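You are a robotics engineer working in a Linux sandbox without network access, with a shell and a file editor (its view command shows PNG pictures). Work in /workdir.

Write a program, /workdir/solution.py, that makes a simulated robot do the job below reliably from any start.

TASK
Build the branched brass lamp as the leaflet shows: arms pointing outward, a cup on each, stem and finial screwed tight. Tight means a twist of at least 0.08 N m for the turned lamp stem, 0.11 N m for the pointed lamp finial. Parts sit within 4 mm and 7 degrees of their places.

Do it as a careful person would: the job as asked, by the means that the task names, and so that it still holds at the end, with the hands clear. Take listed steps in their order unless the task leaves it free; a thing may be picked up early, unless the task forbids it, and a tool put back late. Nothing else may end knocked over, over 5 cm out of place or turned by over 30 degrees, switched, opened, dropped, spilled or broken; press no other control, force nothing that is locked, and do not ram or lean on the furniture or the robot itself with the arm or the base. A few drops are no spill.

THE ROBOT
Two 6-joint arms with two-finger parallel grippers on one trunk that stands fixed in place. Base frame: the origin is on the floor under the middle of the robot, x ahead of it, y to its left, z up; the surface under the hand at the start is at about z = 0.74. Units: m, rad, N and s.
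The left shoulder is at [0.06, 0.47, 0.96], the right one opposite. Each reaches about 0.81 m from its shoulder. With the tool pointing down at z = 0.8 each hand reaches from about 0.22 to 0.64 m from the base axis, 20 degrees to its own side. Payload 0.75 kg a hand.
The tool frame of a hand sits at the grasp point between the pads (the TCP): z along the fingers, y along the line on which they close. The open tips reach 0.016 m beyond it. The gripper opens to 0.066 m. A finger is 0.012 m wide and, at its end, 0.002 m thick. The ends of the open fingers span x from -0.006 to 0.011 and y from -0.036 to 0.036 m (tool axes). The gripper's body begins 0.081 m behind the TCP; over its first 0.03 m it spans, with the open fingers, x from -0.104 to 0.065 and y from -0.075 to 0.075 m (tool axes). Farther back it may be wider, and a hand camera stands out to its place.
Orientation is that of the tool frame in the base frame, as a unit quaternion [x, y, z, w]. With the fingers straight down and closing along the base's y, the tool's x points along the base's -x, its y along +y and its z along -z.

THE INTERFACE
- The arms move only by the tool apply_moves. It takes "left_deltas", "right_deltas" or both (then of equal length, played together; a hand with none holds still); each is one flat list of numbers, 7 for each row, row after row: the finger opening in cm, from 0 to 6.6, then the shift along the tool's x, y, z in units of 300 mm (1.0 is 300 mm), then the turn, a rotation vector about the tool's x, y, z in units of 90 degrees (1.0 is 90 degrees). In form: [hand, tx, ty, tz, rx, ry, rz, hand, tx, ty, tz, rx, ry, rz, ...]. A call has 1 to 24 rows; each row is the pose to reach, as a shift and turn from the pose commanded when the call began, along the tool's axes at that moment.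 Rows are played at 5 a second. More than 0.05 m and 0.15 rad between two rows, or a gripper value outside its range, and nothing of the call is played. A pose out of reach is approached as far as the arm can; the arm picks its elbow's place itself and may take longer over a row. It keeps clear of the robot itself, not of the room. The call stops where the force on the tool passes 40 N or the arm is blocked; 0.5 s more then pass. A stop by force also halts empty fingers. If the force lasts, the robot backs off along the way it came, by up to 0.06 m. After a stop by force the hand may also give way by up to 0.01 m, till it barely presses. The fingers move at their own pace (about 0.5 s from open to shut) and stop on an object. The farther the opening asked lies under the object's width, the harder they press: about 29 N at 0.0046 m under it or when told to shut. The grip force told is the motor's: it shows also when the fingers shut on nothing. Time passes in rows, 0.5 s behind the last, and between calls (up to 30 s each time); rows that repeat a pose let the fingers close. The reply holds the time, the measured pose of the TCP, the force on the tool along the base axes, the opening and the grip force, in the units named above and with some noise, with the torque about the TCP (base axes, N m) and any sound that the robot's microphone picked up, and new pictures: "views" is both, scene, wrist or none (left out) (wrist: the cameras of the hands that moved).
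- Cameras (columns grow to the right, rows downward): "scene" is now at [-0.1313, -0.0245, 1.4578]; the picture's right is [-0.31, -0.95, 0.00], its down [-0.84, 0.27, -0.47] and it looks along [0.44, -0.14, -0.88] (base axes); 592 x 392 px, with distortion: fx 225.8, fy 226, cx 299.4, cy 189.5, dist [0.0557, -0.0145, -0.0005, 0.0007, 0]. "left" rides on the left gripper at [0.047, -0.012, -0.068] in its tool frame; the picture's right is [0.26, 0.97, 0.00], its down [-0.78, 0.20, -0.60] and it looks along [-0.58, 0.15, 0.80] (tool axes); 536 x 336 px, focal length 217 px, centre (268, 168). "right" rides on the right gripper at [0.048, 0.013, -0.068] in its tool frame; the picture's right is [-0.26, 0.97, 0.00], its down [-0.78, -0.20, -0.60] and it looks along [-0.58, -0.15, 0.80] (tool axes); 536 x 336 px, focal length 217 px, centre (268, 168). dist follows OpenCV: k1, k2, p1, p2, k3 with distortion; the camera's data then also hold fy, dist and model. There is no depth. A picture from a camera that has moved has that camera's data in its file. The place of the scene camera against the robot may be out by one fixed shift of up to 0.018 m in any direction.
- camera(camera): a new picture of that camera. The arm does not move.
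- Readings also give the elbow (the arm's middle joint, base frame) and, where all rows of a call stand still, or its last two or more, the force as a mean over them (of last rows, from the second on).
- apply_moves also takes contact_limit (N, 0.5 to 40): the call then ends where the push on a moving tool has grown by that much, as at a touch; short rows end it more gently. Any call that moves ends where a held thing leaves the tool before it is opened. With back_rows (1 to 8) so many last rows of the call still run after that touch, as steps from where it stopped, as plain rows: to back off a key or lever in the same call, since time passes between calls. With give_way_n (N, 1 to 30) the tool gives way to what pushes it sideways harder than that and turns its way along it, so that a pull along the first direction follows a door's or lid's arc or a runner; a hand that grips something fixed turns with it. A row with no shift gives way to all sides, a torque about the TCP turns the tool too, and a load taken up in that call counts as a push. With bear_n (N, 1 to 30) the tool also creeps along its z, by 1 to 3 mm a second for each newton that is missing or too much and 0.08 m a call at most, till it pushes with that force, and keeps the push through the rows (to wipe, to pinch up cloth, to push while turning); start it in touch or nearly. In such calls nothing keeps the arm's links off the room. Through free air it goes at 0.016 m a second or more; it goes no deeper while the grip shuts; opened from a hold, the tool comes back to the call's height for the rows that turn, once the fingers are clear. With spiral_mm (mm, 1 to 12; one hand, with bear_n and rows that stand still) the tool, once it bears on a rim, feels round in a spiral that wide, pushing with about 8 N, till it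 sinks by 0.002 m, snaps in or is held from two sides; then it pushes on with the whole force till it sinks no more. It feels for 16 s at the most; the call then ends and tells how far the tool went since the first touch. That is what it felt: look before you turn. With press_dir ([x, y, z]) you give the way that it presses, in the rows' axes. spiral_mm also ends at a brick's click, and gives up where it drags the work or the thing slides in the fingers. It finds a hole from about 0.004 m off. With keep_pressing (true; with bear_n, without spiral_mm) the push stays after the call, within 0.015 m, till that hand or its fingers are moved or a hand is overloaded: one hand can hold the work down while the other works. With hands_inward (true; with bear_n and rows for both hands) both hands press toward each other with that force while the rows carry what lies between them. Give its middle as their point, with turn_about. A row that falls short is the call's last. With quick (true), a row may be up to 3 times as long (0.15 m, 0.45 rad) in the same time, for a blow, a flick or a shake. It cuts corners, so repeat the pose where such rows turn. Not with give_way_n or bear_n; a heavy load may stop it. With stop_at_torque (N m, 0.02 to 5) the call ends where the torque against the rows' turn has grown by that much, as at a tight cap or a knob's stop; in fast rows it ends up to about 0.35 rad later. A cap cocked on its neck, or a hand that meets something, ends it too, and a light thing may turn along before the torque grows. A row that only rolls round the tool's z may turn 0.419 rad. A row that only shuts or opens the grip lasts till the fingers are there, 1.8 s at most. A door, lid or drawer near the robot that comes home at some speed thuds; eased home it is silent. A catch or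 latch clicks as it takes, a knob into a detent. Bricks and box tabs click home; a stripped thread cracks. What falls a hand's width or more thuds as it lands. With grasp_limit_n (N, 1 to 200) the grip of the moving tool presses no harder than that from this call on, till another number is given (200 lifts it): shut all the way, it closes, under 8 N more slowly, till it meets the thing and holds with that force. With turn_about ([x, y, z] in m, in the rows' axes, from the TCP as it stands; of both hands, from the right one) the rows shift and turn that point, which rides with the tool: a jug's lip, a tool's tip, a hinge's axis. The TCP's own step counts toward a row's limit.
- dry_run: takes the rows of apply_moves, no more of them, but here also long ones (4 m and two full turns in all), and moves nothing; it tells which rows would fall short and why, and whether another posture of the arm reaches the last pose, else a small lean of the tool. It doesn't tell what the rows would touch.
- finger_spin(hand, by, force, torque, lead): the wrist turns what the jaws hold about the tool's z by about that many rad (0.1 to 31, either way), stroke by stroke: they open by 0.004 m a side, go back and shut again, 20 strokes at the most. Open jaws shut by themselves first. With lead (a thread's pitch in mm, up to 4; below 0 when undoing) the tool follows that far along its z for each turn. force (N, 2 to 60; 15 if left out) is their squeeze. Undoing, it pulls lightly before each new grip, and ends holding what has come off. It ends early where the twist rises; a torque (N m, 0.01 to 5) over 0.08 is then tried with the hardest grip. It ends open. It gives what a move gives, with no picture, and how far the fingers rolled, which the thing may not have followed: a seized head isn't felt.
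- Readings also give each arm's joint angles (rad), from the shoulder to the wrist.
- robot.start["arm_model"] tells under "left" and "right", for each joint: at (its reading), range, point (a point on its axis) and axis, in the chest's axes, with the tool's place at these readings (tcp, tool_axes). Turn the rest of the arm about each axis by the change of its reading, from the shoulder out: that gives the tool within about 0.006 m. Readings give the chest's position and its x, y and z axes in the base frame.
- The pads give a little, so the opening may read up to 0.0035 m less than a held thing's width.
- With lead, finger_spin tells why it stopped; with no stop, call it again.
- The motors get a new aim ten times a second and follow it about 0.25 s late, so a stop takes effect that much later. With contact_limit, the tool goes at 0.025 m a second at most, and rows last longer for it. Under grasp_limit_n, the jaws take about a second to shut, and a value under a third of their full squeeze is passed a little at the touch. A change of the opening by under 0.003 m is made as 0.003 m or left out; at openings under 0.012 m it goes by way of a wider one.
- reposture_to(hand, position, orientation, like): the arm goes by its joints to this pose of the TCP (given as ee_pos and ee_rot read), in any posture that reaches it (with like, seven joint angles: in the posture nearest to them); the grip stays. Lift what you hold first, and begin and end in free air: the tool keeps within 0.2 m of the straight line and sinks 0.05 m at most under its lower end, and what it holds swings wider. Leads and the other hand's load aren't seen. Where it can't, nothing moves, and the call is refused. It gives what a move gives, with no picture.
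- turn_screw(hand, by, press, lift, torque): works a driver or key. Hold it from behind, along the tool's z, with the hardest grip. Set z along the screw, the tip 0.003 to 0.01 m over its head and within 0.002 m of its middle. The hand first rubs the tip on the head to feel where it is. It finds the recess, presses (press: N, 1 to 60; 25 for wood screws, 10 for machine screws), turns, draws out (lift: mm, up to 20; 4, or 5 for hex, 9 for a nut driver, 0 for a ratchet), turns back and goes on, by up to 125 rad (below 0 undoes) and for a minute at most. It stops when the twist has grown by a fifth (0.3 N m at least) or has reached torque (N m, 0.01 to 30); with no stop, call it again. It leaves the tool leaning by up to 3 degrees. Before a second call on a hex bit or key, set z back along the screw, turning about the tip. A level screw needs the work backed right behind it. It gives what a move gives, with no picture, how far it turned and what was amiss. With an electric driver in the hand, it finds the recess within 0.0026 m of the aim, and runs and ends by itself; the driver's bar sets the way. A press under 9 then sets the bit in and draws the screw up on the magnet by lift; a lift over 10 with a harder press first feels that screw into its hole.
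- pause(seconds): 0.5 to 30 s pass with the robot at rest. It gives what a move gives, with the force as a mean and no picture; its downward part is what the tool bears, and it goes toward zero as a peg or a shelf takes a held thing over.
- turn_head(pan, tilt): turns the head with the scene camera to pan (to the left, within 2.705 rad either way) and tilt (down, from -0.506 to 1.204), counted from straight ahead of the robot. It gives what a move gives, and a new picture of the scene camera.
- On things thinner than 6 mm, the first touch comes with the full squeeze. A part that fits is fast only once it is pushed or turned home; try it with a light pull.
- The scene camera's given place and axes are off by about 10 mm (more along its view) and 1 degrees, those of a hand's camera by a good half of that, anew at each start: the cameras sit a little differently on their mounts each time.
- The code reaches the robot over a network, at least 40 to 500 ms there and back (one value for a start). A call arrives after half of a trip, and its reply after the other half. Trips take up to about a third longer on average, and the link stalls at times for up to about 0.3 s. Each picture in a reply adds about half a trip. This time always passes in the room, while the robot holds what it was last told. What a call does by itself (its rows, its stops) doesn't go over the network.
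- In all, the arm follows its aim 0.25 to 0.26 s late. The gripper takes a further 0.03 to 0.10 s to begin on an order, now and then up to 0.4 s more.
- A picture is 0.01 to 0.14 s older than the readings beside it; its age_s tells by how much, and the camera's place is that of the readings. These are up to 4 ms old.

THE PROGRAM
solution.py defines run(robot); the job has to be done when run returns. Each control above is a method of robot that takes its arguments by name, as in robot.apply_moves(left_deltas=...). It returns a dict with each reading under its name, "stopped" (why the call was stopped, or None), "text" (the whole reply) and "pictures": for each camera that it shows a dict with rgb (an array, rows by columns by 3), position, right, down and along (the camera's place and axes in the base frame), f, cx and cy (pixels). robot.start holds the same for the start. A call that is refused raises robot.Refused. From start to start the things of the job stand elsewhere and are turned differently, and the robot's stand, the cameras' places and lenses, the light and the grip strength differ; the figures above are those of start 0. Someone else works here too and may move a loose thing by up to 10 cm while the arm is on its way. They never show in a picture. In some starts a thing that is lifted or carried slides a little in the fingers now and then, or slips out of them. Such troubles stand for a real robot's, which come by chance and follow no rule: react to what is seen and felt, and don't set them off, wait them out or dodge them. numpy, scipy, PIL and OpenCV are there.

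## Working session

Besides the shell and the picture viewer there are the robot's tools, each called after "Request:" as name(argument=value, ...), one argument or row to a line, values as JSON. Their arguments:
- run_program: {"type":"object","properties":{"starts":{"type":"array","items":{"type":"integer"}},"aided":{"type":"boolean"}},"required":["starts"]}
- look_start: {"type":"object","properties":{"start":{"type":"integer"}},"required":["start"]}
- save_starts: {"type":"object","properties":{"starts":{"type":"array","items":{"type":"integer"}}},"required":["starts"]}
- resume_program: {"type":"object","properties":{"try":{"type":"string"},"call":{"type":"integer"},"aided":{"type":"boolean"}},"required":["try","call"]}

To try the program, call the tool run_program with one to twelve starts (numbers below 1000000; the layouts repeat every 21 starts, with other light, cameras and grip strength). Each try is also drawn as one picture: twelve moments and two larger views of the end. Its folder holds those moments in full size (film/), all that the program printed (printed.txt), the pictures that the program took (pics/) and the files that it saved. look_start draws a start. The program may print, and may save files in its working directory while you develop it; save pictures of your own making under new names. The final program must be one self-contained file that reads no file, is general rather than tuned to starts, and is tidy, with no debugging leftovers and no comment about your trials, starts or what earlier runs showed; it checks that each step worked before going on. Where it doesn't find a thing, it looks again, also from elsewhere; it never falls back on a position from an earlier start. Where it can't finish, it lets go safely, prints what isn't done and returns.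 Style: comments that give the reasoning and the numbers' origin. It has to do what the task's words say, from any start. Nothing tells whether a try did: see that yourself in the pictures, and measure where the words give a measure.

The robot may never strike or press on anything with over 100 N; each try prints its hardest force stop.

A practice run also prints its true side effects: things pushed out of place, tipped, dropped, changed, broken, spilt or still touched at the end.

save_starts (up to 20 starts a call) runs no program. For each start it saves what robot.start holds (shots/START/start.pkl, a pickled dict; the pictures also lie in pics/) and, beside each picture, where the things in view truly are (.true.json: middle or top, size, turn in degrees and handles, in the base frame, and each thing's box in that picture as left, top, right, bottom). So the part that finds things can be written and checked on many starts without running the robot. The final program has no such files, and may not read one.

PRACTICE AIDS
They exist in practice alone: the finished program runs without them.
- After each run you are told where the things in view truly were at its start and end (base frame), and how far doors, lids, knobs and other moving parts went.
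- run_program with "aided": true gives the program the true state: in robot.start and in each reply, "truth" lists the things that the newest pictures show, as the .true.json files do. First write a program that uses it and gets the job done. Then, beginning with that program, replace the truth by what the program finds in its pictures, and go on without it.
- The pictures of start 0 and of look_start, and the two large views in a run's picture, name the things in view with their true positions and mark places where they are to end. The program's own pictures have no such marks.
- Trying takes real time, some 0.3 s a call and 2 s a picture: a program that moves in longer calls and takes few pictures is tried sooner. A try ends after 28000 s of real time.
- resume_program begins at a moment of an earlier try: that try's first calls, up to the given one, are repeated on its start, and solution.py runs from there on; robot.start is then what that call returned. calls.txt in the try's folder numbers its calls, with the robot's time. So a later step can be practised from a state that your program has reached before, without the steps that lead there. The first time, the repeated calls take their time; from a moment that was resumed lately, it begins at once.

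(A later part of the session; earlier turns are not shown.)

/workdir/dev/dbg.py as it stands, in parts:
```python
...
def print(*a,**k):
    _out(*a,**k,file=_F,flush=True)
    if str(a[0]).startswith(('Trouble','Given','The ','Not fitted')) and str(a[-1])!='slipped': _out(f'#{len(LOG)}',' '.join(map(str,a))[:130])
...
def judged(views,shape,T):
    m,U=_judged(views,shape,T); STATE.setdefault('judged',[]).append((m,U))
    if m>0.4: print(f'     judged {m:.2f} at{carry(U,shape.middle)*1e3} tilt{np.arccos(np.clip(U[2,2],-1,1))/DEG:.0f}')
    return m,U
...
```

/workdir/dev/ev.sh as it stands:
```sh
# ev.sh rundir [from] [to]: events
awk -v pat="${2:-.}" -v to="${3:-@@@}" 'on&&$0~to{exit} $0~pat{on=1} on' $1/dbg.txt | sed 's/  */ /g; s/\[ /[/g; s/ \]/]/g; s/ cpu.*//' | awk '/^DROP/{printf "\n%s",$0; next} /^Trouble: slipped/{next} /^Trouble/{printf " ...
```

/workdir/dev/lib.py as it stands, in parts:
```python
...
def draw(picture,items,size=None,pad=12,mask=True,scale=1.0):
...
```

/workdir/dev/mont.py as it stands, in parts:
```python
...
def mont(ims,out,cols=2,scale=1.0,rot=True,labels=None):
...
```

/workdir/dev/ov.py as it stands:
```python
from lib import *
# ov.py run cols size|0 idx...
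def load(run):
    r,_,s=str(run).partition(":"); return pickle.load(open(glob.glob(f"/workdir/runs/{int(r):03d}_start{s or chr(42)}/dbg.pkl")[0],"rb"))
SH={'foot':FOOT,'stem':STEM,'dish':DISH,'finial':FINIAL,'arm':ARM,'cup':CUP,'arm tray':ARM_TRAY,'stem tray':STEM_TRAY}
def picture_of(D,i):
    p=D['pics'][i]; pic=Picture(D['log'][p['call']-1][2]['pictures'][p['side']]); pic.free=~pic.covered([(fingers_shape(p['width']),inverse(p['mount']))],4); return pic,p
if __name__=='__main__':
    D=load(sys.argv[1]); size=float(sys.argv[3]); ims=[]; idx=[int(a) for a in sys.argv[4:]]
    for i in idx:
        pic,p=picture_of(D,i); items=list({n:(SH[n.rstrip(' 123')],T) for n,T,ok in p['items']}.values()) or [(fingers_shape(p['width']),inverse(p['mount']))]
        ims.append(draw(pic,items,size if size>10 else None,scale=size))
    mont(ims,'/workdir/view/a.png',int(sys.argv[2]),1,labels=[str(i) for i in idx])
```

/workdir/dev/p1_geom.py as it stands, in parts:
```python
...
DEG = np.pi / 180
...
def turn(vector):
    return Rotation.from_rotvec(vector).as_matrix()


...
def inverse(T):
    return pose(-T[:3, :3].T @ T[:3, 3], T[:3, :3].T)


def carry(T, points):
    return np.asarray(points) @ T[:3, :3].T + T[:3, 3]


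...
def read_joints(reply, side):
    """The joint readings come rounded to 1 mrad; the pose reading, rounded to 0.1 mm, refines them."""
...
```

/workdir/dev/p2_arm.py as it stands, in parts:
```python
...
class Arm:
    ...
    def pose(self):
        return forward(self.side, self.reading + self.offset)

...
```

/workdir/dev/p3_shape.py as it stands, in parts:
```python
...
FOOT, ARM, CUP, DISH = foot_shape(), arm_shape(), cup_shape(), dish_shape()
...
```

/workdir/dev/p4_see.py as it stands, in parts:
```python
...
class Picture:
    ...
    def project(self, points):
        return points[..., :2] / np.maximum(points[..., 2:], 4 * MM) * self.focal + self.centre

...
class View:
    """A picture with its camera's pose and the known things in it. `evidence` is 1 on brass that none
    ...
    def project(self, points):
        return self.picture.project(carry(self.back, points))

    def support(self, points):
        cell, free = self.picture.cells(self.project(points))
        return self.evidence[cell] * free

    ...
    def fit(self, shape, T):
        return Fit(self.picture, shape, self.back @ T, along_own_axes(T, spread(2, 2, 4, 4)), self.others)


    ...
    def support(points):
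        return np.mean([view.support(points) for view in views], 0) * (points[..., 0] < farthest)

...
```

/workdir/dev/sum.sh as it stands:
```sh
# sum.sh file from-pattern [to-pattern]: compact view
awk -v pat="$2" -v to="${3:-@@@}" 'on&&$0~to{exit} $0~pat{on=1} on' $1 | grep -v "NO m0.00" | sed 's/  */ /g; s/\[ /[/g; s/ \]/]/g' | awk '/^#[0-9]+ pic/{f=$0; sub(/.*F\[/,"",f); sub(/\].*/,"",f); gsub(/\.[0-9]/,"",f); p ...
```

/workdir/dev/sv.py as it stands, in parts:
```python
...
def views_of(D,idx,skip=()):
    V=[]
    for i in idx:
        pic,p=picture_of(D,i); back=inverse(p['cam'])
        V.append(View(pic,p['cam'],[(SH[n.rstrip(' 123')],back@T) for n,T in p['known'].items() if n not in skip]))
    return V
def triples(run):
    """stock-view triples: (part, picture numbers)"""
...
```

Request:
run_program(
  starts=[16,17,18,19],
  aided=true,
)

```text
start 16: the program ran to its end; ended at 1663 s after 674 calls; force stops 0; side effects: none; picture: runs/038_start16/film.png
truly, at the start (base frame, m): brass lamp foot middle [0.455, -0.148, 0.783], turned -88.0 degrees; curved lamp arm middle [0.519, 0.098, 0.773], turned 2.0 degrees; small lamp cup middle [0.42, 0.101, 0.76], turned -88.0 degrees; curved lamp arm middle [0.521, 0.043, 0.773], turned 2.0 degrees; small lamp cup middle [0.422, 0.039, 0.76], turned -88.0 degrees; curved lamp arm middle [0.523, -0.012, 0.773], turned 2.0 degrees; small lamp cup middle [0.424, -0.022, 0.76], turned -88.0 degrees; five-spout lamp dish middle [0.454, -0.372, 0.756], turned -96.0 degrees; turned lamp stem middle [0.558, -0.343, 0.795], turned -96.0 degrees; pointed lamp finial middle [0.549, -0.423, 0.772], turned -96.0 degrees; lamp arm tray middle [0.482, 0.041, 0.753], turned -88.0 degrees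; lamp stem tray middle [0.496, -0.377, 0.748], turned -96.0 degrees; branched lamp leaflet middle [0.756, -0.183, 0.873], turned -83.0 degrees
truly, at the end (base frame, m): brass lamp foot middle [0.285, 0.011, 0.783], turned -80.0 degrees; curved lamp arm middle [0.265, -0.044, 0.821], turned -110.0 degrees; small lamp cup middle [0.364, 0.205, 0.764], turned -94.0 degrees; curved lamp arm middle [0.247, 0.056, 0.821], turned 130.0 degrees; small lamp cup middle [0.407, 0.157, 0.76], turned -87.0 degrees; curved lamp arm middle [0.342, 0.022, 0.821], turned 10.0 degrees; small lamp cup middle [0.407, 0.095, 0.76], turned -84.0 degrees; five-spout lamp dish middle [0.453, -0.373, 0.756], turned -96.0 degrees; turned lamp stem middle [0.285, 0.011, 0.866], turned 82.0 degrees; pointed lamp finial middle [0.549, -0.423, 0.772], turned -96.0 degrees; lamp arm tray middle [0.468, 0.161, 0.753], turned -87.0 degrees; lamp stem tray middle [0.495, -0.377, 0.748], turned -96.0 degrees
#255 Trouble: the arm 1 wasn't where it was expected
#277 Trouble: the right hand has no free way to [ 0.4 -0.2  0.8]
#379 Trouble: the left arm was stopped: stopped in row 6 (left hand): the held thing left the tool; the commanded pose is now the measu
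#566 Trouble: the cup 1 wasn't where it was expected
#589 Trouble: the cup 1 wasn't where it was expected
#612 Trouble: the cup 1 wasn't where it was expected
#632 Trouble: the cup 1 wasn't where it was expected
#653 Trouble: the cup 1 wasn't where it was expected
#674 Trouble: the cup 1 wasn't where it was expected
]>DROPS[part.name.rstrip(' 123')]+4: raise SystemError('too many searches')
                                                      ^^^^^^^^^^^^^^^^^^^^^^^^^^^^^^^^^^^^^^
SystemError: too many searches

start 17: the program ran to its end; ended at 2864 s after 1108 calls; force stops 1, the hardest at 40 N; side effects: lamp cup was dropped, not set down; lamp arm was dropped, not set down; lamp arm was dropped, not set down; picture: runs/038_start17/film.png
truly, at the start (base frame, m): brass lamp foot middle [0.462, -0.018, 0.783], turned -100.0 degrees; curved lamp arm middle [0.524, 0.275, 0.773], turned 0.0 degrees; small lamp cup middle [0.425, 0.282, 0.76], turned -90.0 degrees; curved lamp arm middle [0.524, 0.22, 0.773], turned 0.0 degrees; small lamp cup middle [0.425, 0.22, 0.76], turned -90.0 degrees; curved lamp arm middle [0.524, 0.165, 0.773], turned 0.0 degrees; small lamp cup middle [0.425, 0.158, 0.76], turned -90.0 degrees; five-spout lamp dish middle [0.444, -0.268, 0.756], turned -90.0 degrees; turned lamp stem middle [0.543, -0.227, 0.795], turned -90.0 degrees; pointed lamp finial middle [0.544, -0.307, 0.772], turned -90.0 degrees; lamp arm tray middle [0.485, 0.22, 0.753], turned -90.0 degrees; lamp stem tray middle [0.486, -0.268, 0.748], turned -90.0 degrees; branched lamp leaflet middle [0.718, 0.004, 0.873], turned -89.0 degrees
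truly, at the end (base frame, m): brass lamp foot middle [0.286, 0.014, 0.783], turned -80.0 degrees; curved lamp arm middle [0.266, -0.041, 0.821], turned -110.0 degrees; small lamp cup middle [0.317, -0.448, 0.755], turned 126.0 degrees; curved lamp arm middle [0.249, 0.059, 0.821], turned 130.0 degrees; small lamp cup middle [0.425, 0.221, 0.76], turned -90.0 degrees; curved lamp arm middle [0.344, 0.024, 0.821], turned 10.0 degrees; small lamp cup middle [0.425, 0.159, 0.76], turned -90.0 degrees; five-spout lamp dish middle [0.443, -0.27, 0.756], turned -87.0 degrees; turned lamp stem middle [0.286, 0.014, 0.866], turned -141.0 degrees; pointed lamp finial middle [0.543, -0.308, 0.772], turned -89.0 degrees; branched lamp leaflet middle [0.718, 0.004, 0.873], turned -89.0 degrees; lamp stem tray middle [0.485, -0.268, 0.748], turned -89.0 degrees; lamp arm tray middle [0.485, 0.221, 0.753], turned -90.0 degrees
#53 Trouble: the foot wasn't where it was expected
#421 Trouble: the arm 2 wasn't where it was expected
#517 Trouble: the arm 2 wasn't where it was expected
#539 Trouble: the right hand has no free way to [ 0.4 -0.   0.8]
#540 Trouble: the right hand has no free way to [ 0.4 -0.   0.8]
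#541 Trouble: the right hand has no free way to [ 0.4 -0.   0.8]
#640 Trouble: the left arm was stopped: stopped in row 9 (left hand): the force on the tool passed its limit at 40 N (the readings are 
#672 Trouble: the arm 3 wasn't where it was expected
#881 Trouble: the cup 1 wasn't where it was expected
#1016 Trouble: the cup 1 wasn't where it was expected
#1028 Trouble: no hand can take the cup 1 as it lies
#1065 Trouble: the cup 1 wasn't where it was expected
#1108 Trouble: the cup 1 wasn't where it was expected
]>DROPS[part.name.rstrip(' 123')]+4: raise SystemError('too many searches')
                                                      ^^^^^^^^^^^^^^^^^^^^^^^^^^^^^^^^^^^^^^
SystemError: too many searches

start 18: the program ran to its end; ended at 779 s after 355 calls; force stops 0; side effects: lamp stem on the floor; picture: runs/038_start18/film.png
truly, at the start (base frame, m): brass lamp foot middle [0.505, -0.17, 0.783], turned -69.0 degrees; curved lamp arm middle [0.568, 0.125, 0.773], turned 6.0 degrees; small lamp cup middle [0.468, 0.121, 0.76], turned -84.0 degrees; curved lamp arm middle [0.574, 0.071, 0.773], turned 6.0 degrees; small lamp cup middle [0.475, 0.059, 0.76], turned -84.0 degrees; curved lamp arm middle [0.58, 0.016, 0.773], turned 6.0 degrees; small lamp cup middle [0.482, -0.002, 0.76], turned -84.0 degrees; five-spout lamp dish middle [0.502, -0.385, 0.756], turned -85.0 degrees; turned lamp stem middle [0.598, -0.337, 0.795], turned -85.0 degrees; pointed lamp finial middle [0.605, -0.417, 0.772], turned -85.0 degrees; lamp stem tray middle [0.543, -0.382, 0.748], turned -85.0 degrees; rosewood cloth box middle [0.567, 0.665, 0.768], turned -90.0 degrees
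truly, at the end (base frame, m): brass lamp foot middle [0.277, 0.012, 0.783], turned -80.0 degrees; curved lamp arm middle [0.538, 0.251, 0.773], turned 3.0 degrees; small lamp cup middle [0.439, 0.253, 0.76], turned -87.0 degrees; curved lamp arm middle [0.541, 0.196, 0.773], turned 3.0 degrees; small lamp cup middle [0.442, 0.191, 0.76], turned -87.0 degrees; curved lamp arm middle [0.544, 0.141, 0.773], turned 3.0 degrees; small lamp cup middle [0.445, 0.129, 0.76], turned -87.0 degrees; five-spout lamp dish middle [0.502, -0.385, 0.756], turned -85.0 degrees; pointed lamp finial middle [0.605, -0.417, 0.772], turned -85.0 degrees; lamp stem tray middle [0.543, -0.382, 0.748], turned -85.0 degrees; lamp arm tray middle [0.501, 0.194, 0.753], turned -87.0 degrees
#63 Trouble: the foot wasn't where it was expected
#72 Trouble: the left arm was stopped: stopped in row 5 (left hand): the held thing left the tool; the commanded pose is now the measu
#354 Given up, because the stem can't be found.
#355 Not fitted: stem, arm 1, arm 2, arm 3, cup 1, cup 2, cup 3, dish, finial

start 19: the program ran to its end; ended at 2693 s after 1174 calls; force stops 3, the hardest at 40 N; side effects: lamp dish was dropped, not set down; lamp cup was dropped, not set down; lamp cup was dropped, not set down; lamp arm was dropped, not set down; lamp cup was dropped, not set down; lamp finial was dropped, not set down; picture: runs/038_start19/film.png
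truly, at the start (base frame, m): brass lamp foot middle [0.447, -0.146, 0.783], turned -108.0 degrees; curved lamp arm middle [0.524, 0.125, 0.773], turned 0.0 degrees; small lamp cup middle [0.425, 0.132, 0.76], turned -90.0 degrees; curved lamp arm middle [0.524, 0.07, 0.773], turned 0.0 degrees; small lamp cup middle [0.425, 0.07, 0.76], turned -90.0 degrees; curved lamp arm middle [0.524, 0.015, 0.773], turned 0.0 degrees; small lamp cup middle [0.425, 0.008, 0.76], turned -90.0 degrees; five-spout lamp dish middle [0.451, -0.389, 0.756], turned -81.0 degrees; turned lamp stem middle [0.544, -0.334, 0.795], turned -81.0 degrees; pointed lamp finial middle [0.556, -0.413, 0.772], turned -81.0 degrees; lamp arm tray middle [0.485, 0.07, 0.753], turned -90.0 degrees
truly, at the end (base frame, m): brass lamp foot middle [0.291, 0.011, 0.783], turned -95.0 degrees; curved lamp arm middle [0.258, -0.037, 0.821], turned -125.0 degrees; small lamp cup middle [0.241, -0.061, 0.849], turned -129.0 degrees; curved lamp arm middle [0.267, 0.064, 0.821], turned 115.0 degrees; small lamp cup middle [0.254, 0.091, 0.849], turned -46.0 degrees; curved lamp arm middle [0.349, 0.006, 0.821], turned -5.0 degrees; small lamp cup middle [0.379, 0.004, 0.849], turned -26.0 degrees; five-spout lamp dish middle [0.292, 0.012, 0.894], turned 142.0 degrees; turned lamp stem middle [0.291, 0.011, 0.866], turned 155.0 degrees; pointed lamp finial middle [0.291, 0.011, 0.932], turned 97.0 degrees; lamp stem tray middle [0.491, -0.385, 0.748], turned -81.0 degrees; rosewood cloth box middle [0.517, 0.665, 0.768], turned -90.0 degrees; lamp arm tray middle [0.498, 0.088, 0.753], turned -89.0 degrees
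#224 Trouble: the left arm was stopped: stopped in row 6 (left hand): the held thing left the tool; the commanded pose is now the measu
#291 Trouble: the right hand has no free way to [0.2 0.  0.9]
#359 Trouble: the arm 2 isn't seen in the hand
#362 Trouble: the arm 2 isn't seen in the hand
#415 Trouble: the arm 2 isn't seen in the hand
#607 Trouble: the cup 2 wasn't where it was expected
#672 Trouble: the cup 2 wasn't where it was expected
#826 Trouble: the right arm was stopped: stopped in row 17 (right hand): the force on the tool passed its limit at 40 N (the readings a
#843 Trouble: the right arm was stopped: stopped in row 17 (right hand): the force on the tool passed its limit at 40 N (the readings a
#860 Trouble: the right arm was stopped: stopped in row 17 (right hand): the force on the tool passed its limit at 40 N (the readings a
#1174 The lamp is built.
```

```bash
cd /workdir; for s in 16 17 18 19; do echo "--- $s"; sh dev/ev.sh runs/038_start$s | cut -c1-620; done
```

```text
--- 16
 slide#29 slide#43 {right cost1 grip0 0/0 S}
DROP stem at [378.4 -138.3 815.9] search#77 {right cost70 grip20 30/60 T tilt0} {left cost7 grip2 4/6 S} screw#131 {left cost11 grip0 1/0 S} ( #197 apply_moves heard: thud)
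DROP arm 1 at [475.4 220.1 961.4] search#201 {left cost98 grip30 15/43 spare} {right cost9 grip0 6/0 S} !the arm 1 wasn't where it was expected search#255 {right cost223 grip[64. 0. 18.] 0/20 T tilt90} !the right hand has no free way to [0.4 -0.2 0.8] {right cost68 grip29 48/35 S} {left cost6 grip0 0/0 S}
DROP arm 2 at [469.1 161.3 821.] search#334 {left cost18 grip0 17/0 S} ( #355 apply_moves heard: thud)
DROP arm 2 at [294.1 161.9 909.] search#359 {left cost13 grip0 14/0 S} ( #379 apply_moves stopped in row 6 (left hand): the held thi) !the left arm was stopped: stopped in row 6 (left search#382 {left cost15 grip0 17/0 S} {left cost10 grip0 0/0 S}
DROP arm 3 at [404.8 92.3 866.3] search#447 {left cost109 grip[30. 0. 8.] 0/19 T tilt90} {left cost73 grip30 41/43 S} {left cost6 grip1 6/5 S}
DROP cup 1 at [402.8 211.6 825.2] search#545 {left cost29 grip5 26/18 S} !the cup 1 wasn't where it was expected search#566 {left cost29 grip5 27/18 S} !the cup 1 wasn't where it was expected search#589 {left cost29 grip5 26/19 S} !the cup 1 wasn't where it was expected search#612 {left cost29 grip5 26/18 S} !the cup 1 wasn't where it was expected search#632 {left cost28 grip5 25/18 S} !the cup 1 wasn't where it was expected search#653 {left cost29 grip5 27/18 S} !the cup 1 wasn't where it was expected
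--- 17
 slide#25 slide#43 !the foot wasn't where it was expected slide#53 slide#68 {right cost1 grip0 1/0 S}
DROP stem at [525.5 -219. 862.9] search#99 {right cost99 grip30 31/60 T tilt0} {left cost2 grip0 3/0 S} screw#161 {left cost11 grip0 0/0 S} ( #230 apply_moves heard: thud)
DROP arm 1 at [475. 249.8 970.8] search#234 {left cost107 grip[64. 0. 18.] 15/9 T tilt90} {right cost66 grip34 26/57 S} {left cost6 grip0 0/0 S} ( #316 apply_moves heard: thud, thud)
DROP arm 2 at [268.7 108.1 889.3] search#320 {left cost74 grip[64. 0. 18.] 30/35 T tilt16} {left cost12 grip0 15/0 S} ( #365 apply_moves heard: thud)
DROP arm 2 at [355.3 4.3 891.4] search#369 {right cost74 grip28 47/35 S} !the arm 2 wasn't where it was expected search#421 {left cost64 grip28 37/35 S} !the arm 2 wasn't where it was expected search#517 {right cost104 grip[30. 0. 8.] 0/7 T tilt90} !the right hand has no free way to [0.4 -0. 0.8] !the right hand has no free way to [0.4 -0. 0.8] !the right hand has no free way to [0.4 -0. 0.8] {left cost95 grip[64. 0. 18.] 0/6 T tilt90} {left cost68 grip28 49/35 S} {left cost9 grip0 1/0 S} ( #620 apply_moves heard: thud)
DROP arm 3 at [374.5 113.6 866.1] search#624 {left cost334 grip[30. 0. 8.] 45/49 T tilt90} ( #640 apply_moves stopped in row 9 (left hand): the force on) !the left arm was stopped: stopped in row 9 (left search#643 {left cost540 grip[48. 0. -0.] 0/27 T tilt150} !the arm 3 wasn't where it was expected search#672 {right cost89 grip[64. 0. 18.] 45/41 T tilt16} {right cost14 grip0 15/0 S}
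DROP arm 3 at [301. -79.3 817.2] search#722 {right cost86 grip37 18/65 S} {left cost3 grip0 1/1 S} ( #787 apply_moves heard: thud, thud | stops so far: 1, the h)
DROP cup 1 at [281.3 153.2 935.3] search#791 {right cost197 grip31 45/45 T tilt90} {right cost57 grip8 55/29 S} !the cup 1 wasn't where it was expected search#881 {right cost38 grip5 42/21 S} ( #907 apply_moves heard: thud | stops so far: 1, the hardest)
DROP cup 1 at [296.1 -331.1 850.3] search#911 {right cost219 grip23 57/13 T tilt63} !the cup 1 wasn't where it was expected search#1016 NONE !no hand can take the cup 1 as it lies search#1028 {right cost308 grip[0. 0. 8.] 65/10 T tilt63} !the cup 1 wasn't where it was expected search#1067 {right cost173 grip29 52/13 T tilt63} !the cup 1 wasn't where it was expected
--- 18
 slide#25 slide#40 slide#57 !the foot wasn't where it was expected slide#63 ( #72 apply_moves stopped in row 5 (left hand): the held thin) !the left arm was stopped: stopped in row 5 (left slide#75 {right cost1 grip0 1/0 S} ( #105 apply_moves heard: thud, thud)
DROP stem at [260.1 7.4 843.3] search#108
--- 19
 slide#25 slide#40 {right cost1 grip0 1/0 S}
DROP stem at [291.1 -24.8 841.2] search#71 {right cost77 grip20 32/60 T tilt0} {right cost8 grip0 10/0 S} screw#135 {left cost11 grip0 1/0 S} ( #196 apply_moves heard: thud)
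DROP arm 1 at [413.5 91. 968.4] search#200 {left cost77 grip[64. 0. 18.] 30/40 T tilt16} ( #224 apply_moves stopped in row 6 (left hand): the held thi) !the left arm was stopped: stopped in row 6 (left search#227 {left cost127 grip30 25/43 spare} {right cost5 grip0 2/0 S} !the right hand has no free way to [0.2 0. 0.9] {left cost5 grip0 0/0 S} ( #333 apply_moves heard: thud)
DROP arm 2 at [470.4 162.4 901.8] search#337 {left cost72 grip28 41/35 S} !the arm 2 isn't seen in the hand !the arm 2 isn't seen in the hand {left cost9 grip0 14/0 S} ( #381 apply_moves heard: thud)
DROP arm 2 at [226.1 5.2 885.3] search#385 {left cost316 grip[15. 0. 14.] 0/12 T tilt90} !the arm 2 isn't seen in the hand {left cost117 grip30 45/43 S} {left cost10 grip0 0/0 S} ( #469 apply_moves heard: thud)
DROP arm 3 at [479.2 102.4 871.5] search#473 {left cost62 grip28 37/35 S} {left cost2 grip0 1/2 S} ( #532 apply_moves heard: thud)
DROP cup 1 at [394.3 211.7 875.6] search#536 {left cost41 grip7 32/29 S}
DROP cup 1 at [409.3 213.4 833.3] search#561 {left cost5 grip0 4/2 S} {left cost2 grip0 1/1 S} !the cup 2 wasn't where it was expected search#607 {left cost48 grip20 3/4 T tilt63} {left cost38 grip5 42/21 S} ( #638 apply_moves stopped in row 4 (left hand): the held thi)
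DROP cup 2 at [275.5 318.1 853.8] search#644 {left cost56 grip8 27/29 S} !the cup 2 wasn't where it was expected search#672 {left cost42 grip5 47/21 S} ( #699 apply_moves heard: thud)
DROP cup 2 at [240.5 216.1 888.3] search#703 {left cost47 grip21 3/4 T tilt63} {left cost41 grip5 45/21 S} {left cost2 grip0 1/2 S} ( #767 apply_moves stopped in row 6 (left hand): the held thi)
DROP cup 3 at [393.3 60.5 873.7] search#773 {right cost40 grip7 33/29 S} ( #806 apply_moves heard: thud)
DROP cup 3 at [407.6 -42.7 908.9] search#810 ( #826 apply_moves stopped in row 17 (right hand): the force ) !the right arm was stopped: stopped in row 17 (ri ( #843 apply_moves stopped in row 17 (right hand): the force ) !the right arm was stopped: stopped in row 17 (ri ( #860 apply_moves stopped in row 17 (right hand): the force ) !the right arm was stopped: stopped in row 17 (ri {left cost42 grip7 35/29 S} {right cost14 grip9 1/0 S} ( #925 apply_moves heard: thud | stops so far: 3, the hardest)
DROP dish at [386.3 -280.8 946.5] search#929 {right cost14 grip9 0/0 S} {right cost1 grip0 0/0 S} ( #1007 apply_moves heard: thud | stops so far: 3, the hardes)
DROP finial at [448. -253. 950.6] search#1011 {right cost71 grip18 44/45 T tilt0} {right cost1 grip0 1/0 S} screw#1072 slide#1152 review#1168
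```

```bash
cd /workdir; sh dev/sum.sh runs/038_start17/dbg.txt "== #39[0-9] " "== #421" | head -40; echo; sh dev/sum.sh runs/038_start16/dbg.txt "== #24[0-9] " "== #255" | tail -14
```

```text
== #390 deliver arm 2 cpu90
 plan 1 -> right cost25 grip28 open38 lean 47/35 to seat [267.6 36.4 816.3] tilt0 cpu0.0
== #390 insert arm 2 cpu90
#393 pic117 F0, 0, 1 | arm 2 ok m0.86 err[-4.1 0.9 0.7] tilt 4
#395 pic118 F-0, 1, 1 | arm 2 ok m0.80 tilt 1 SEAT[-1.4 -2.6 31.4][-0. -0.8 0.1]
#398 pic119 F1, -0, 1 | arm 2 ok m0.83 tilt 2 SEAT[-0.2 0.5 21.1][0.1 -0.3 -0.]
== #398 lower arm 2 cpu91
#400 pic120 F-0, -1, 1 | arm 2 ok m0.82 tilt 2 SEAT[-0.6 0.7 17.2][0.7 -0.3 0.5]
#402 pic121 F-0, -2, 1 | arm 2 ok m0.89 tilt 2 SEAT[-1.6 0.8 17.5][0.3 0.5 -0.1]
#404 pic122 F-1, -5, 3 | arm 2 ok m0.86 tilt 2 SEAT[-1.2 0.7 16.3][-0.1 0.3 -0.2]
#406 pic123 F-1, -5, 3 | arm 2 ok m0.81 tilt 4 SEAT[0.1 -0.2 14.1][-0.2 0. -0.1]
== #406 lower arm 2 cpu92
#408 pic124 F-0, -2, 4 | arm 2 ok m0.83 tilt 6 SEAT[0.8 -0.4 12.8][1. 0.1 -0.]
#410 pic125 F-0, 0, 5 | arm 2 ok m0.83 tilt 7 SEAT[2.5 -0.1 11.4][2.4 -0. -0.4]
#412 pic126 F-0, 1, 5 | arm 2 ok m0.87 tilt 8 SEAT[2.9 -0.1 10.2][3. 0.3 -0.3]
#416 pic127 F1, 3, -2 | foot ok m0.88 err[-2.7 -0. 0.8] tilt 0 yaw1 | arm 2 NO m0.38
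== #418 find foot cpu93
#421 pic128 F1, 5, -0 | foot ok m0.88 err[-2.7 -0. 0.8] tilt 0 yaw1


== #247 pick arm 1 cpu49
 plan 72 -> right cost9 grip0 open66 lean 6/0 to seat [279.1 -7.9 816.1] tilt0 cpu0.1
#251 pic76 F-1, -4, 0 | foot ok m0.85 err[1.5 1.8 0.6] tilt 0 yaw1 | arm 1 NO m0.54
== #253 find foot cpu50
#255 pic77 F2, 8, 1 | foot ok m0.88 err[1.3 1.8 0.6] tilt 0 yaw1
```

```bash
cd /workdir; sh dev/sum.sh runs/038_start16/dbg.txt "== #22[0-9] " "== #247" | tail -14; echo; sh dev/sum.sh runs/038_start16/dbg.txt "== #255 search" "== #278" | grep -v judged | tail -16;  echo; sh dev/sum.sh runs/038_start16/dbg.txt "== #545 search" "== #566 search" | grep -v "judged 0.[45]"
```

```text
 plan 1 -> left cost67 grip30 open38 lean 15/41 to spare [272.2 29.8 816.] tilt0 cpu0.0
== #221 insert arm 1 cpu46
#225 pic66 F0, -2, 0 | arm 1 ok m0.82 err[1.8 2. -0.1] tilt 1
#227 pic67 F-2, 4, 0 | arm 1 ok m0.79 tilt 5 SEAT[2.2 -4.6 28.9][-1.5 -1. 0.8]
#231 pic68 F-1, -1, 1 | arm 1 ok m0.88 tilt 6 SEAT[0.5 0.5 20.8][0.5 -0.3 0.2]
== #231 lower arm 1 cpu47
#233 pic69 F0, -2, 1 | arm 1 ok m0.87 tilt 6 SEAT[0.1 0.9 20.2][0.5 -0.3 0.1]
#235 pic70 F0, -2, 3 | arm 1 ok m0.81 tilt 7 SEAT[0.8 0.5 17.7][1.3 -0.7 0.4]
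#237 pic71 F-2, 0, 3 | arm 1 ok m0.79 tilt 8 SEAT[0. -0.2 17.4][1.6 -0.4 0.6]
#239 pic72 F-2, 3, 5 | arm 1 ok m0.79 tilt 8 SEAT[0.1 -0.6 15.5][2. -0.1 1.3]
== #239 lower arm 1 cpu48
#241 pic73 F-4, 4, 5 | arm 1 ok m0.74 tilt 10 SEAT[1.3 -0.9 13.9][3.1 0.7 2.2]
#243 pic74 F-1, 4, 4 | arm 1 ok m0.71 tilt 14 SEAT[0.3 0.5 10.][5.7 1.7 2.6]
#247 pic75 F-0, -3, -3 | foot ok m0.89 err[1.4 1.9 0.6] tilt 0 yaw1

== #255 search arm 1 cpu51
#258 pic78 F-4, 6, -1 | foot ok m0.83 err[1.2 1.7 0.6] tilt 0 yaw1
#260 pic79 F4, -5, -0 | foot ok m0.81 err[1.2 1.6 0.6] tilt 0 yaw1
#262 pic80 F-1, 5, -0 | foot ok m0.78 err[1.3 1.5 0.6] tilt 0 yaw1
== #262 confirm arm 1 cpu56
#264 pic81 F0, -2, 2 | arm 1 ok m0.78 err[0.3 -0.2 0.3] tilt 71
#266 pic82 F2, -5, -1 | arm 1 ok m0.79 err[0.8 -0.2 -0.1] tilt 71
== #266 pick arm 1 cpu56
 plan 29 -> right cost223 grip[64. 0. 18.] open37 lean 0/20 to table [428.1 -127.4 752.9] tilt90 cpu6.9
#270 pic83 F-2, -10, 0 | arm 1 ok m0.89 err[1. 0.9 -0.4] tilt 71
#274 pic84 F0, 1, 2 | arm 1 ok m0.91 err[0.9 0.6 -0.3] tilt 71
#277 pic85 F0, 1, -5 | arm 1 ok m0.92 err[1.1 0.9 -0.1] tilt 71
== #277 deliver arm 1 cpu65
 plan 1 -> right cost93 grip[64. 0. 18.] open37 lean 0/20 to table [428.1 -127.4 752.9] tilt90 cpu2.3
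== #277 recover cpu67
Trouble: the right hand has no free way to [0.4 -0.2 0.8]


== #545 search cup 1 cpu127
#547 pic178 F6, -4, -1 | arm tray ok m0.68 err[0.9 -1.3 0.5] tilt 0
#549 pic179 F5, -3, -0 | arm tray ok m0.66 err[0.9 -1.3 0.5] tilt 0 | cup 3 NO m0.78
#551 pic180 F-3, 3, -0 | arm tray ok m0.68 err[0.9 -1.3 0.5] tilt 0
 judged 0.71 at[364.7 203.9 765.7] tilt45
 judged 0.69 at[364.8 202.6 762.3] tilt51
 judged 0.70 at[364.4 203.5 764.1] tilt50
 judged 0.72 at[364.8 203.8 765.8] tilt45
 judged 0.70 at[364.3 202.8 763.8] tilt45
 judged 0.62 at[366.1 200.7 757.8] tilt43
 judged 0.68 at[364.4 203.5 763.8] tilt50
== #551 confirm cup 1 cpu132
#553 pic181 F-0, 0, 1 | arm tray ok m0.58 err[1. -1.3 0.5] tilt 0
#555 pic182 F5, -3, -1 | arm tray ok m0.69 err[1. -1.3 0.5] tilt 0
== #555 pick cup 1 cpu133
 plan 47 -> left cost29 grip5 open66 lean 26/18 to seat [257.3 -70.5 834.7] tilt2 cpu0.1
#558 pic183 F0, -1, 1 | arm tray ok m0.75 err[0.9 -1.3 0.5] tilt 0
#561 pic184 F0, -1, 2 | arm tray ok m0.66 err[0.9 -1.2 0.5] tilt 0 | cup 1 NO m0.58
== #563 find arm tray cpu136
#566 pic185 F0, -1, -3 | arm tray ok m0.77 err[0.9 -1.2 0.5] tilt 0
== #566 recover cpu136
Trouble: the cup 1 wasn't where it was expected
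```

```bash
cd /workdir/dev; python3 - <<'EOF'
from ov import *
ims=[]
D=load('38:16'); print([x for x in D['log'][560][2]['truth'] if 'cup' in x['name']][0])
for i in (181,182,183,184):
    pic,p=picture_of(D,i); items=[(CUP,T) for n,T,ok in p['items'] if n=='cup 1'][-1:]; print(np.arccos((p['cam']@items[0][1])[2,2])/DEG)
    ims.append(draw(pic,items,300,pad=25))
D=load('38:17')
for c in (1016-5,1065-5,1108-5,1028):
    i=[i for i,p in enumerate(D['pics']) if p['call']<=c and any(n=='cup 1' for n,_,_ in p['items'])][-1]
    pic,p=picture_of(D,i); items=[(CUP,T) for n,T,ok in p['items'] if n=='cup 1'][-1:]; print(i,p['call'],np.arccos((p['cam']@items[0][1])[2,2])/DEG,[ok for n,T,ok in p['items'] if n=='cup 1'],[(x['centre'],x['tilt']) for x in D['log'][p['call']-1][2]['truth'] if 'cup' in x['name']])
    ims.append(draw(pic,items,300,pad=25))
mont(ims,'/workdir/view/a.png',4,1)
EOF
sh ev.sh ../runs/038_start17 "== #911" | cut -c1-300; sh sum.sh ../runs/038_start17/dbg.txt "== #101[0-9] " "== #1067" | grep -v "judged 0.[45]" | head -50
```

```text
{'name': 'small lamp cup', 'centre': [0.364, 0.205, 0.764], 'size': [0.049, 0.049, 0.03], 'yaw': -94.0, 'tilt': 45, 'foot_top_z': [0.736, 0.792]}
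46.7014799601897
45.80178932309119
48.13503542159726
46.34809059763219
341 1011 131.7009022690257 [True] [([0.317, -0.448, 0.755], 180), ([0.425, 0.221, 0.76], 0), ([0.425, 0.159, 0.76], 0)]
363 1060 132.33635637640174 [True] [([0.317, -0.448, 0.755], 180), ([0.425, 0.221, 0.76], 0), ([0.425, 0.159, 0.76], 0)]
381 1103 125.77537138901705 [True] [([0.317, -0.448, 0.755], 180), ([0.425, 0.221, 0.76], 0), ([0.425, 0.159, 0.76], 0)]
348 1028 145.0108350268278 [True] [([0.317, -0.448, 0.755], 180), ([0.425, 0.221, 0.76], 0), ([0.425, 0.159, 0.76], 0)]
 search#911 {right cost219 grip23 57/13 T tilt63} !the cup 1 wasn't where it was expected search#1016 NONE !no hand can take the cup 1 as it lies search#1028 {right cost308 grip[0. 0. 8.] 65/10 T tilt63} !the cup 1 wasn't where it was expected search#1067 {right cost173 grip29 52/13 T tilt63} !the c

== #1011 pick cup 1 cpu267
 plan 7 -> right cost219 grip23 open66 lean 57/13 to table [283.3 -308.4 750.7] tilt63 cpu13.5
#1014 pic342 F-1, 0, 2 | cup 1 NO m0.50
== #1016 recover cpu281
Trouble: the cup 1 wasn't where it was expected
== #1016 search cup 1 cpu281
#1018 pic343 F-6, -6, 0
#1020 pic344 F-6, -3, 0
#1022 pic345 F-7, -3, -0
== #1022 confirm cup 1 cpu282
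#1024 pic346 F-8, -7, 0 | cup 1 ok m0.71 err[210.9 -211.8 23.5] tilt 0
#1026 pic347 F-10, -4, -0 | cup 1 NO m0.46
#1028 pic348 F10, 5, -0 | cup 1 ok m0.68 err[214.6 -216.6 23.5] tilt 0
== #1028 pick cup 1 cpu283
 plan none of 0
== #1028 recover cpu284
Trouble: no hand can take the cup 1 as it lies
== #1028 search cup 1 cpu284
#1030 pic349 F-5, -7, -0
#1032 pic350 F-10, -5, -1
#1034 pic351 F-6, -1, -0
#1036 pic352 F-7, -7, -1
#1038 pic353 F9, 7, -0
#1040 pic354 F-9, -5, -1
#1043 pic355 F0, 0, 1
#1045 pic356 F-9, -7, -1
#1047 pic357 F-10, -2, -0
== #1047 confirm cup 1 cpu288
#1049 pic358 F-7, -7, 0 | cup 1 ok m0.71 err[212.8 -216.2 26.2] tilt 0
#1051 pic359 F-6, -3, -0 | cup 1 NO m0.58
#1053 pic360 F-9, -5, 1 | cup 1 NO m0.56
== #1053 confirm cup 1 cpu290
#1055 pic361 F-7, -7, 1 | cup 1 NO m0.74
#1058 pic362 F13, 2, 0 | cup 1 ok m0.63 err[216.9 -202.6 9.9] tilt 0
#1060 pic363 F-8, -5, -0 | cup 1 ok m0.62 err[219.6 -212.8 12.5] tilt 0
== #1060 pick cup 1 cpu291
 plan 5 -> right cost308 grip[0. 0. 8.] open30 lean 65/10 to table [283.3 -308.4 750.7] tilt63 cpu13.4
#1063 pic364 F0, 0, 2 | cup 1 NO m0.50
== #1065 recover cpu305
Trouble: the cup 1 wasn't where it was expected
```

View /workdir/view/a.png

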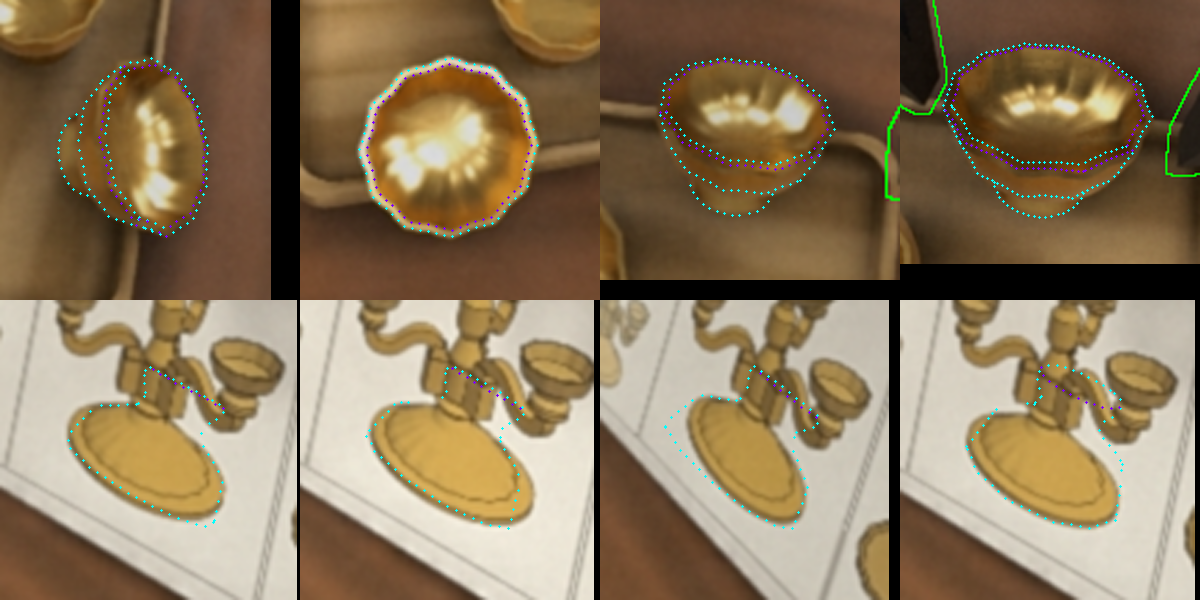

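```bash
cd /workdir/dev; python3 - <<'EOF'
from sv import *
D=load('38:16'); pic,p=picture_of(D,184); T=[T for n,T,ok in p['items'] if n=='cup 1'][-1]; back=inverse(p['cam'])
print('support',View(pic,np.eye(4),[(SH[n.rstrip(' 123')],back@U) for n,U in p['known'].items() if n!='cup 1']).support(carry(T,CUP.cloud)).mean())
D=load('38:19')
for n in (824,825,826,827,842,843):
    o=D['log'][n-1][2]; print(n,np.array(o['right_ee_pos']),Rotation.from_quat(o['right_ee_rot']).as_matrix()[:,2],o['right_ft_force'],read_joints(o,'right'),o['right_elbow'],len(D['log'][n-1][1].get('right_deltas',[]))//7)
print(D['log'][825][2]['stopped'][:400]); print([(x['name'][-8:],x['centre']) for x in D['log'][823][2]['truth'] if 'leaf' in x['name'] or 'cup' in x['name']])
D=load('38:17')
for n in (638,639,640,641):
    o=D['log'][n-1][2]; print(n,np.array(o['left_ee_pos']),Rotation.from_quat(o['left_ee_rot']).as_matrix()[:,2],o['left_ft_force'],o['left_gripper_width'])
print(triples('38:17')[-22:-14])
EOF
sh sum.sh ../runs/038_start19/dbg.txt "== #810 " "== #829" | grep -v "judged 0.4" | head -20;  sh sum.sh ../runs/038_start17/dbg.txt "== #63[0-9] " "== #643" | head;  sh sum.sh ../runs/038_start17/dbg.txt "== #911 " "== #94" | head -20
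```

```text
support 0.012859665
824 [0.31 0.05 1.01] [ 0.27  0.2  -0.94] [-4.2, -15.0, -2.6] [ 1.17  0.59  0.89 -0.17  1.37  0.53] [0.144, -0.27, 1.1761] 21
825 [0.31 0.05 1.01] [ 0.27  0.2  -0.94] [-4.3, -14.2, -3.7] [ 1.17  0.59  0.89 -0.17  1.37  0.53] [0.144, -0.27, 1.1761] 1
826 [0.35 0.08 0.99] [-0.03  0.49 -0.87] [7.8, 9.6, 5.9] [ 0.99  0.74  0.77  0.32  1.22 -0.56] [0.1949, -0.2639, 1.141] 22
827 [0.35 0.08 0.98] [-0.03  0.49 -0.87] [4.8, 6.7, 2.5] [ 0.99  0.74  0.77  0.32  1.22 -0.56] [0.195, -0.264, 1.1418] 0
842 [0.31 0.05 1.02] [ 0.27  0.21 -0.94] [-3.9, -9.8, -2.5] [ 1.18  0.61  0.86 -0.17  1.37  0.53] [0.1431, -0.2659, 1.1729] 1
843 [0.35 0.09 0.99] [-0.04  0.5  -0.87] [4.1, 4.8, 3.4] [ 0.99  0.75  0.76  0.33  1.22 -0.57] [0.196, -0.262, 1.1391] 22
stopped in row 17 (right hand): the force on the tool passed its limit at 40 N (the readings are from after the stop) (hand on the other arm); the commanded pose is now the measured one
[('lamp cup', [0.242, -0.061, 0.849]), ('lamp cup', [0.254, 0.091, 0.849]), ('lamp cup', [0.383, 0.122, 0.763])]
638 [0.52 0.16 0.8 ] [ 0.18 -0.73 -0.66] [-3.0, -1.0, 27.7] 0.0211
639 [0.52 0.17 0.8 ] [ 0.19 -0.72 -0.66] [-3.3, -3.3, 35.0] 0.0211
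640 [0.52 0.16 0.8 ] [ 0.18 -0.73 -0.66] [-0.5, -0.8, 2.7] 0.0207
641 [0.52 0.17 0.8 ] [ 0.18 -0.73 -0.66] [-0.4, -0.4, 3.2] 0.0316
[('cup 1', [271, 272, 273]), ('cup 1', [274, 275, 276]), ('cup 1', [288, 289, 290]), ('cup 1', [297, 298, 299]), ('cup 1', [300, 301, 302]), ('cup 1', [303, 304, 305]), ('cup 1', [306, 307, 308]), ('cup 1', [312, 313, 314])]

== #810 search cup 3 cpu296
#812 pic273 F-3, -5, -0 | foot ok m0.99 err[-0.2 -0.7 0.9] tilt 0 yaw0
#814 pic274 F5, 6, -2 | foot ok m0.82 err[-0.1 -0.7 0.9] tilt 0 yaw0
#816 pic275 F-2, -1, 1 | foot ok m0.76 err[-0.1 -0.6 0.9] tilt 0 yaw0
 judged 0.50 at[386. 128.2 756.9] tilt33
 judged 0.67 at[382.1 129.8 757.7] tilt60
 judged 0.54 at[382.3 132. 756.9] tilt6
 judged 0.71 at[382.5 124. 761.3] tilt61
 judged 0.69 at[383.2 121. 763.4] tilt61
 judged 0.71 at[382.6 125. 760.5] tilt60
 judged 0.54 at[382.5 126.9 761.5] tilt10
 judged 0.61 at[383.4 120.3 763.6] tilt61
#819 pic276 F-4, 4, 0 | arm tray ok m0.62 err[1.7 -2. 0.4] tilt 0
#821 pic277 F5, -5, 0 | arm tray ok m0.65 err[1.6 -1.9 0.4] tilt 0
#823 pic278 F-3, 5, -0 | arm tray ok m0.67 err[1.6 -2. 0.4] tilt 0
 judged 0.77 at[383.3 119.9 763.2] tilt64
 judged 0.78 at[383.3 120.7 764.1] tilt66
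 judged 0.68 at[383.4 121. 764.3] tilt69
 judged 0.64 at[383.8 121. 763.8] tilt69

== #630 confirm arm 3 cpu145
#632 pic203 F-6, 2, 0 | arm tray ok m0.67 err[-3.5 -1.8 0.5] tilt 0
#634 pic204 F-5, 4, 0 | arm tray ok m0.61 err[-3.5 -1.8 0.5] tilt 0
== #634 pick arm 3 cpu146
 plan 111 -> left cost334 grip[30. 0. 8.] open21 lean 45/49 to table [261.9 342.6 753.] tilt90 cpu4.9
#636 pic205 F6, -2, -3 | arm tray ok m0.48 err[-3.5 -1.7 0.5] tilt 0
 #640 apply_moves stopped in row 9 (left hand): the force on the tool passed its limit a stops so far: 1, the hardest at 40 N | st
== #640 recover cpu152
Trouble: the left arm was stopped: stopped in row 9 (left hand): the force on the tool passed its limit at 40 N (the readings are 

== #911 search cup 1 cpu236
#913 pic297 F3, 3, 0 | stem tray ok m0.74 err[0.2 0.1 -2.1] tilt 0
#915 pic298 F3, 1, -0 | stem tray ok m0.70 err[0.5 0.1 -2.] tilt 0
#917 pic299 F-4, -0, -0 | stem tray ok m0.68 err[0.5 0.1 -2.] tilt 0
#920 pic300 F-3, -3, 0 | stem tray ok m0.74 err[0.4 0.4 -2.] tilt 0
#922 pic301 F4, 4, -0 | stem tray ok m0.74 err[0.4 0.5 -2.] tilt 0
#924 pic302 F-4, -1, -0 | stem tray ok m0.63 err[0.6 0.5 -2.] tilt 0
 judged 0.40 at[310.4 -29.8 769.8] tilt73
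#927 pic303 F-1, -5, -0 | foot ok m0.85 err[-2.5 3. 1.] tilt 0 yaw-1
#929 pic304 F3, 6, -1 | foot ok m0.87 err[-2.5 3. 0.9] tilt 0 yaw-1
#931 pic305 F-4, -4, -0 | foot ok m0.79 err[-2.4 2.9 0.9] tilt 0 yaw-1
#934 pic306 F4, 1, 0 | dish ok m0.86 err[-2.6 0.3 0.5] tilt 0
#936 pic307 F3, 0, -1
#938 pic308 F-3, 1, -1 | dish ok m0.86 err[-2.7 0.1 0.4] tilt 0
 judged 0.45 at[320.7 -449.5 747.9] tilt40
 judged 0.42 at[320.2 -445.3 748.1] tilt42
 judged 0.41 at[320.5 -445. 745.5] tilt40
== #938 confirm cup 1 cpu248
#941 pic309 F0, -0, 2 | cup 1 NO m0.46
```

```bash
cd /workdir/dev; python3 - <<'EOF'
from sv import *
D=load('38:17'); ims=[]; ev=[]
V=views_of(D,(306,307,308)); T=pose([.3145,-.4478,.77],turn([np.pi,0,0]))
for v in V:
    f=v.fit(CUP,T); print(round(f.match,2),f.count,round(v.support(carry(T,CUP.cloud)).mean(),2),carry(inverse(v.back)@f.T,CUP.middle))
    ims.append(draw(v.picture,[(CUP,f.T)],300,pad=15))
    c=v.project(carry(T,CUP.middle)).astype(int); e=np.clip(v.evidence*127+128,0,255).astype(np.uint8)[max(c[1]-40,0):c[1]+40,c[0]-40:c[0]+40]; ev.append(cv2.resize(np.dstack([e]*3),(300,300)))
print(judged(V,CUP,T)[0])
mont(ims+ev,'/workdir/view/a.png',3,1)
EOF
```

```text
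0.95 83 -0.31 [ 0.32 -0.45  0.76]
0.91 87 -0.18 [ 0.32 -0.45  0.76]
0.99 79 -0.22 [ 0.32 -0.45  0.76]
0.7744564
```

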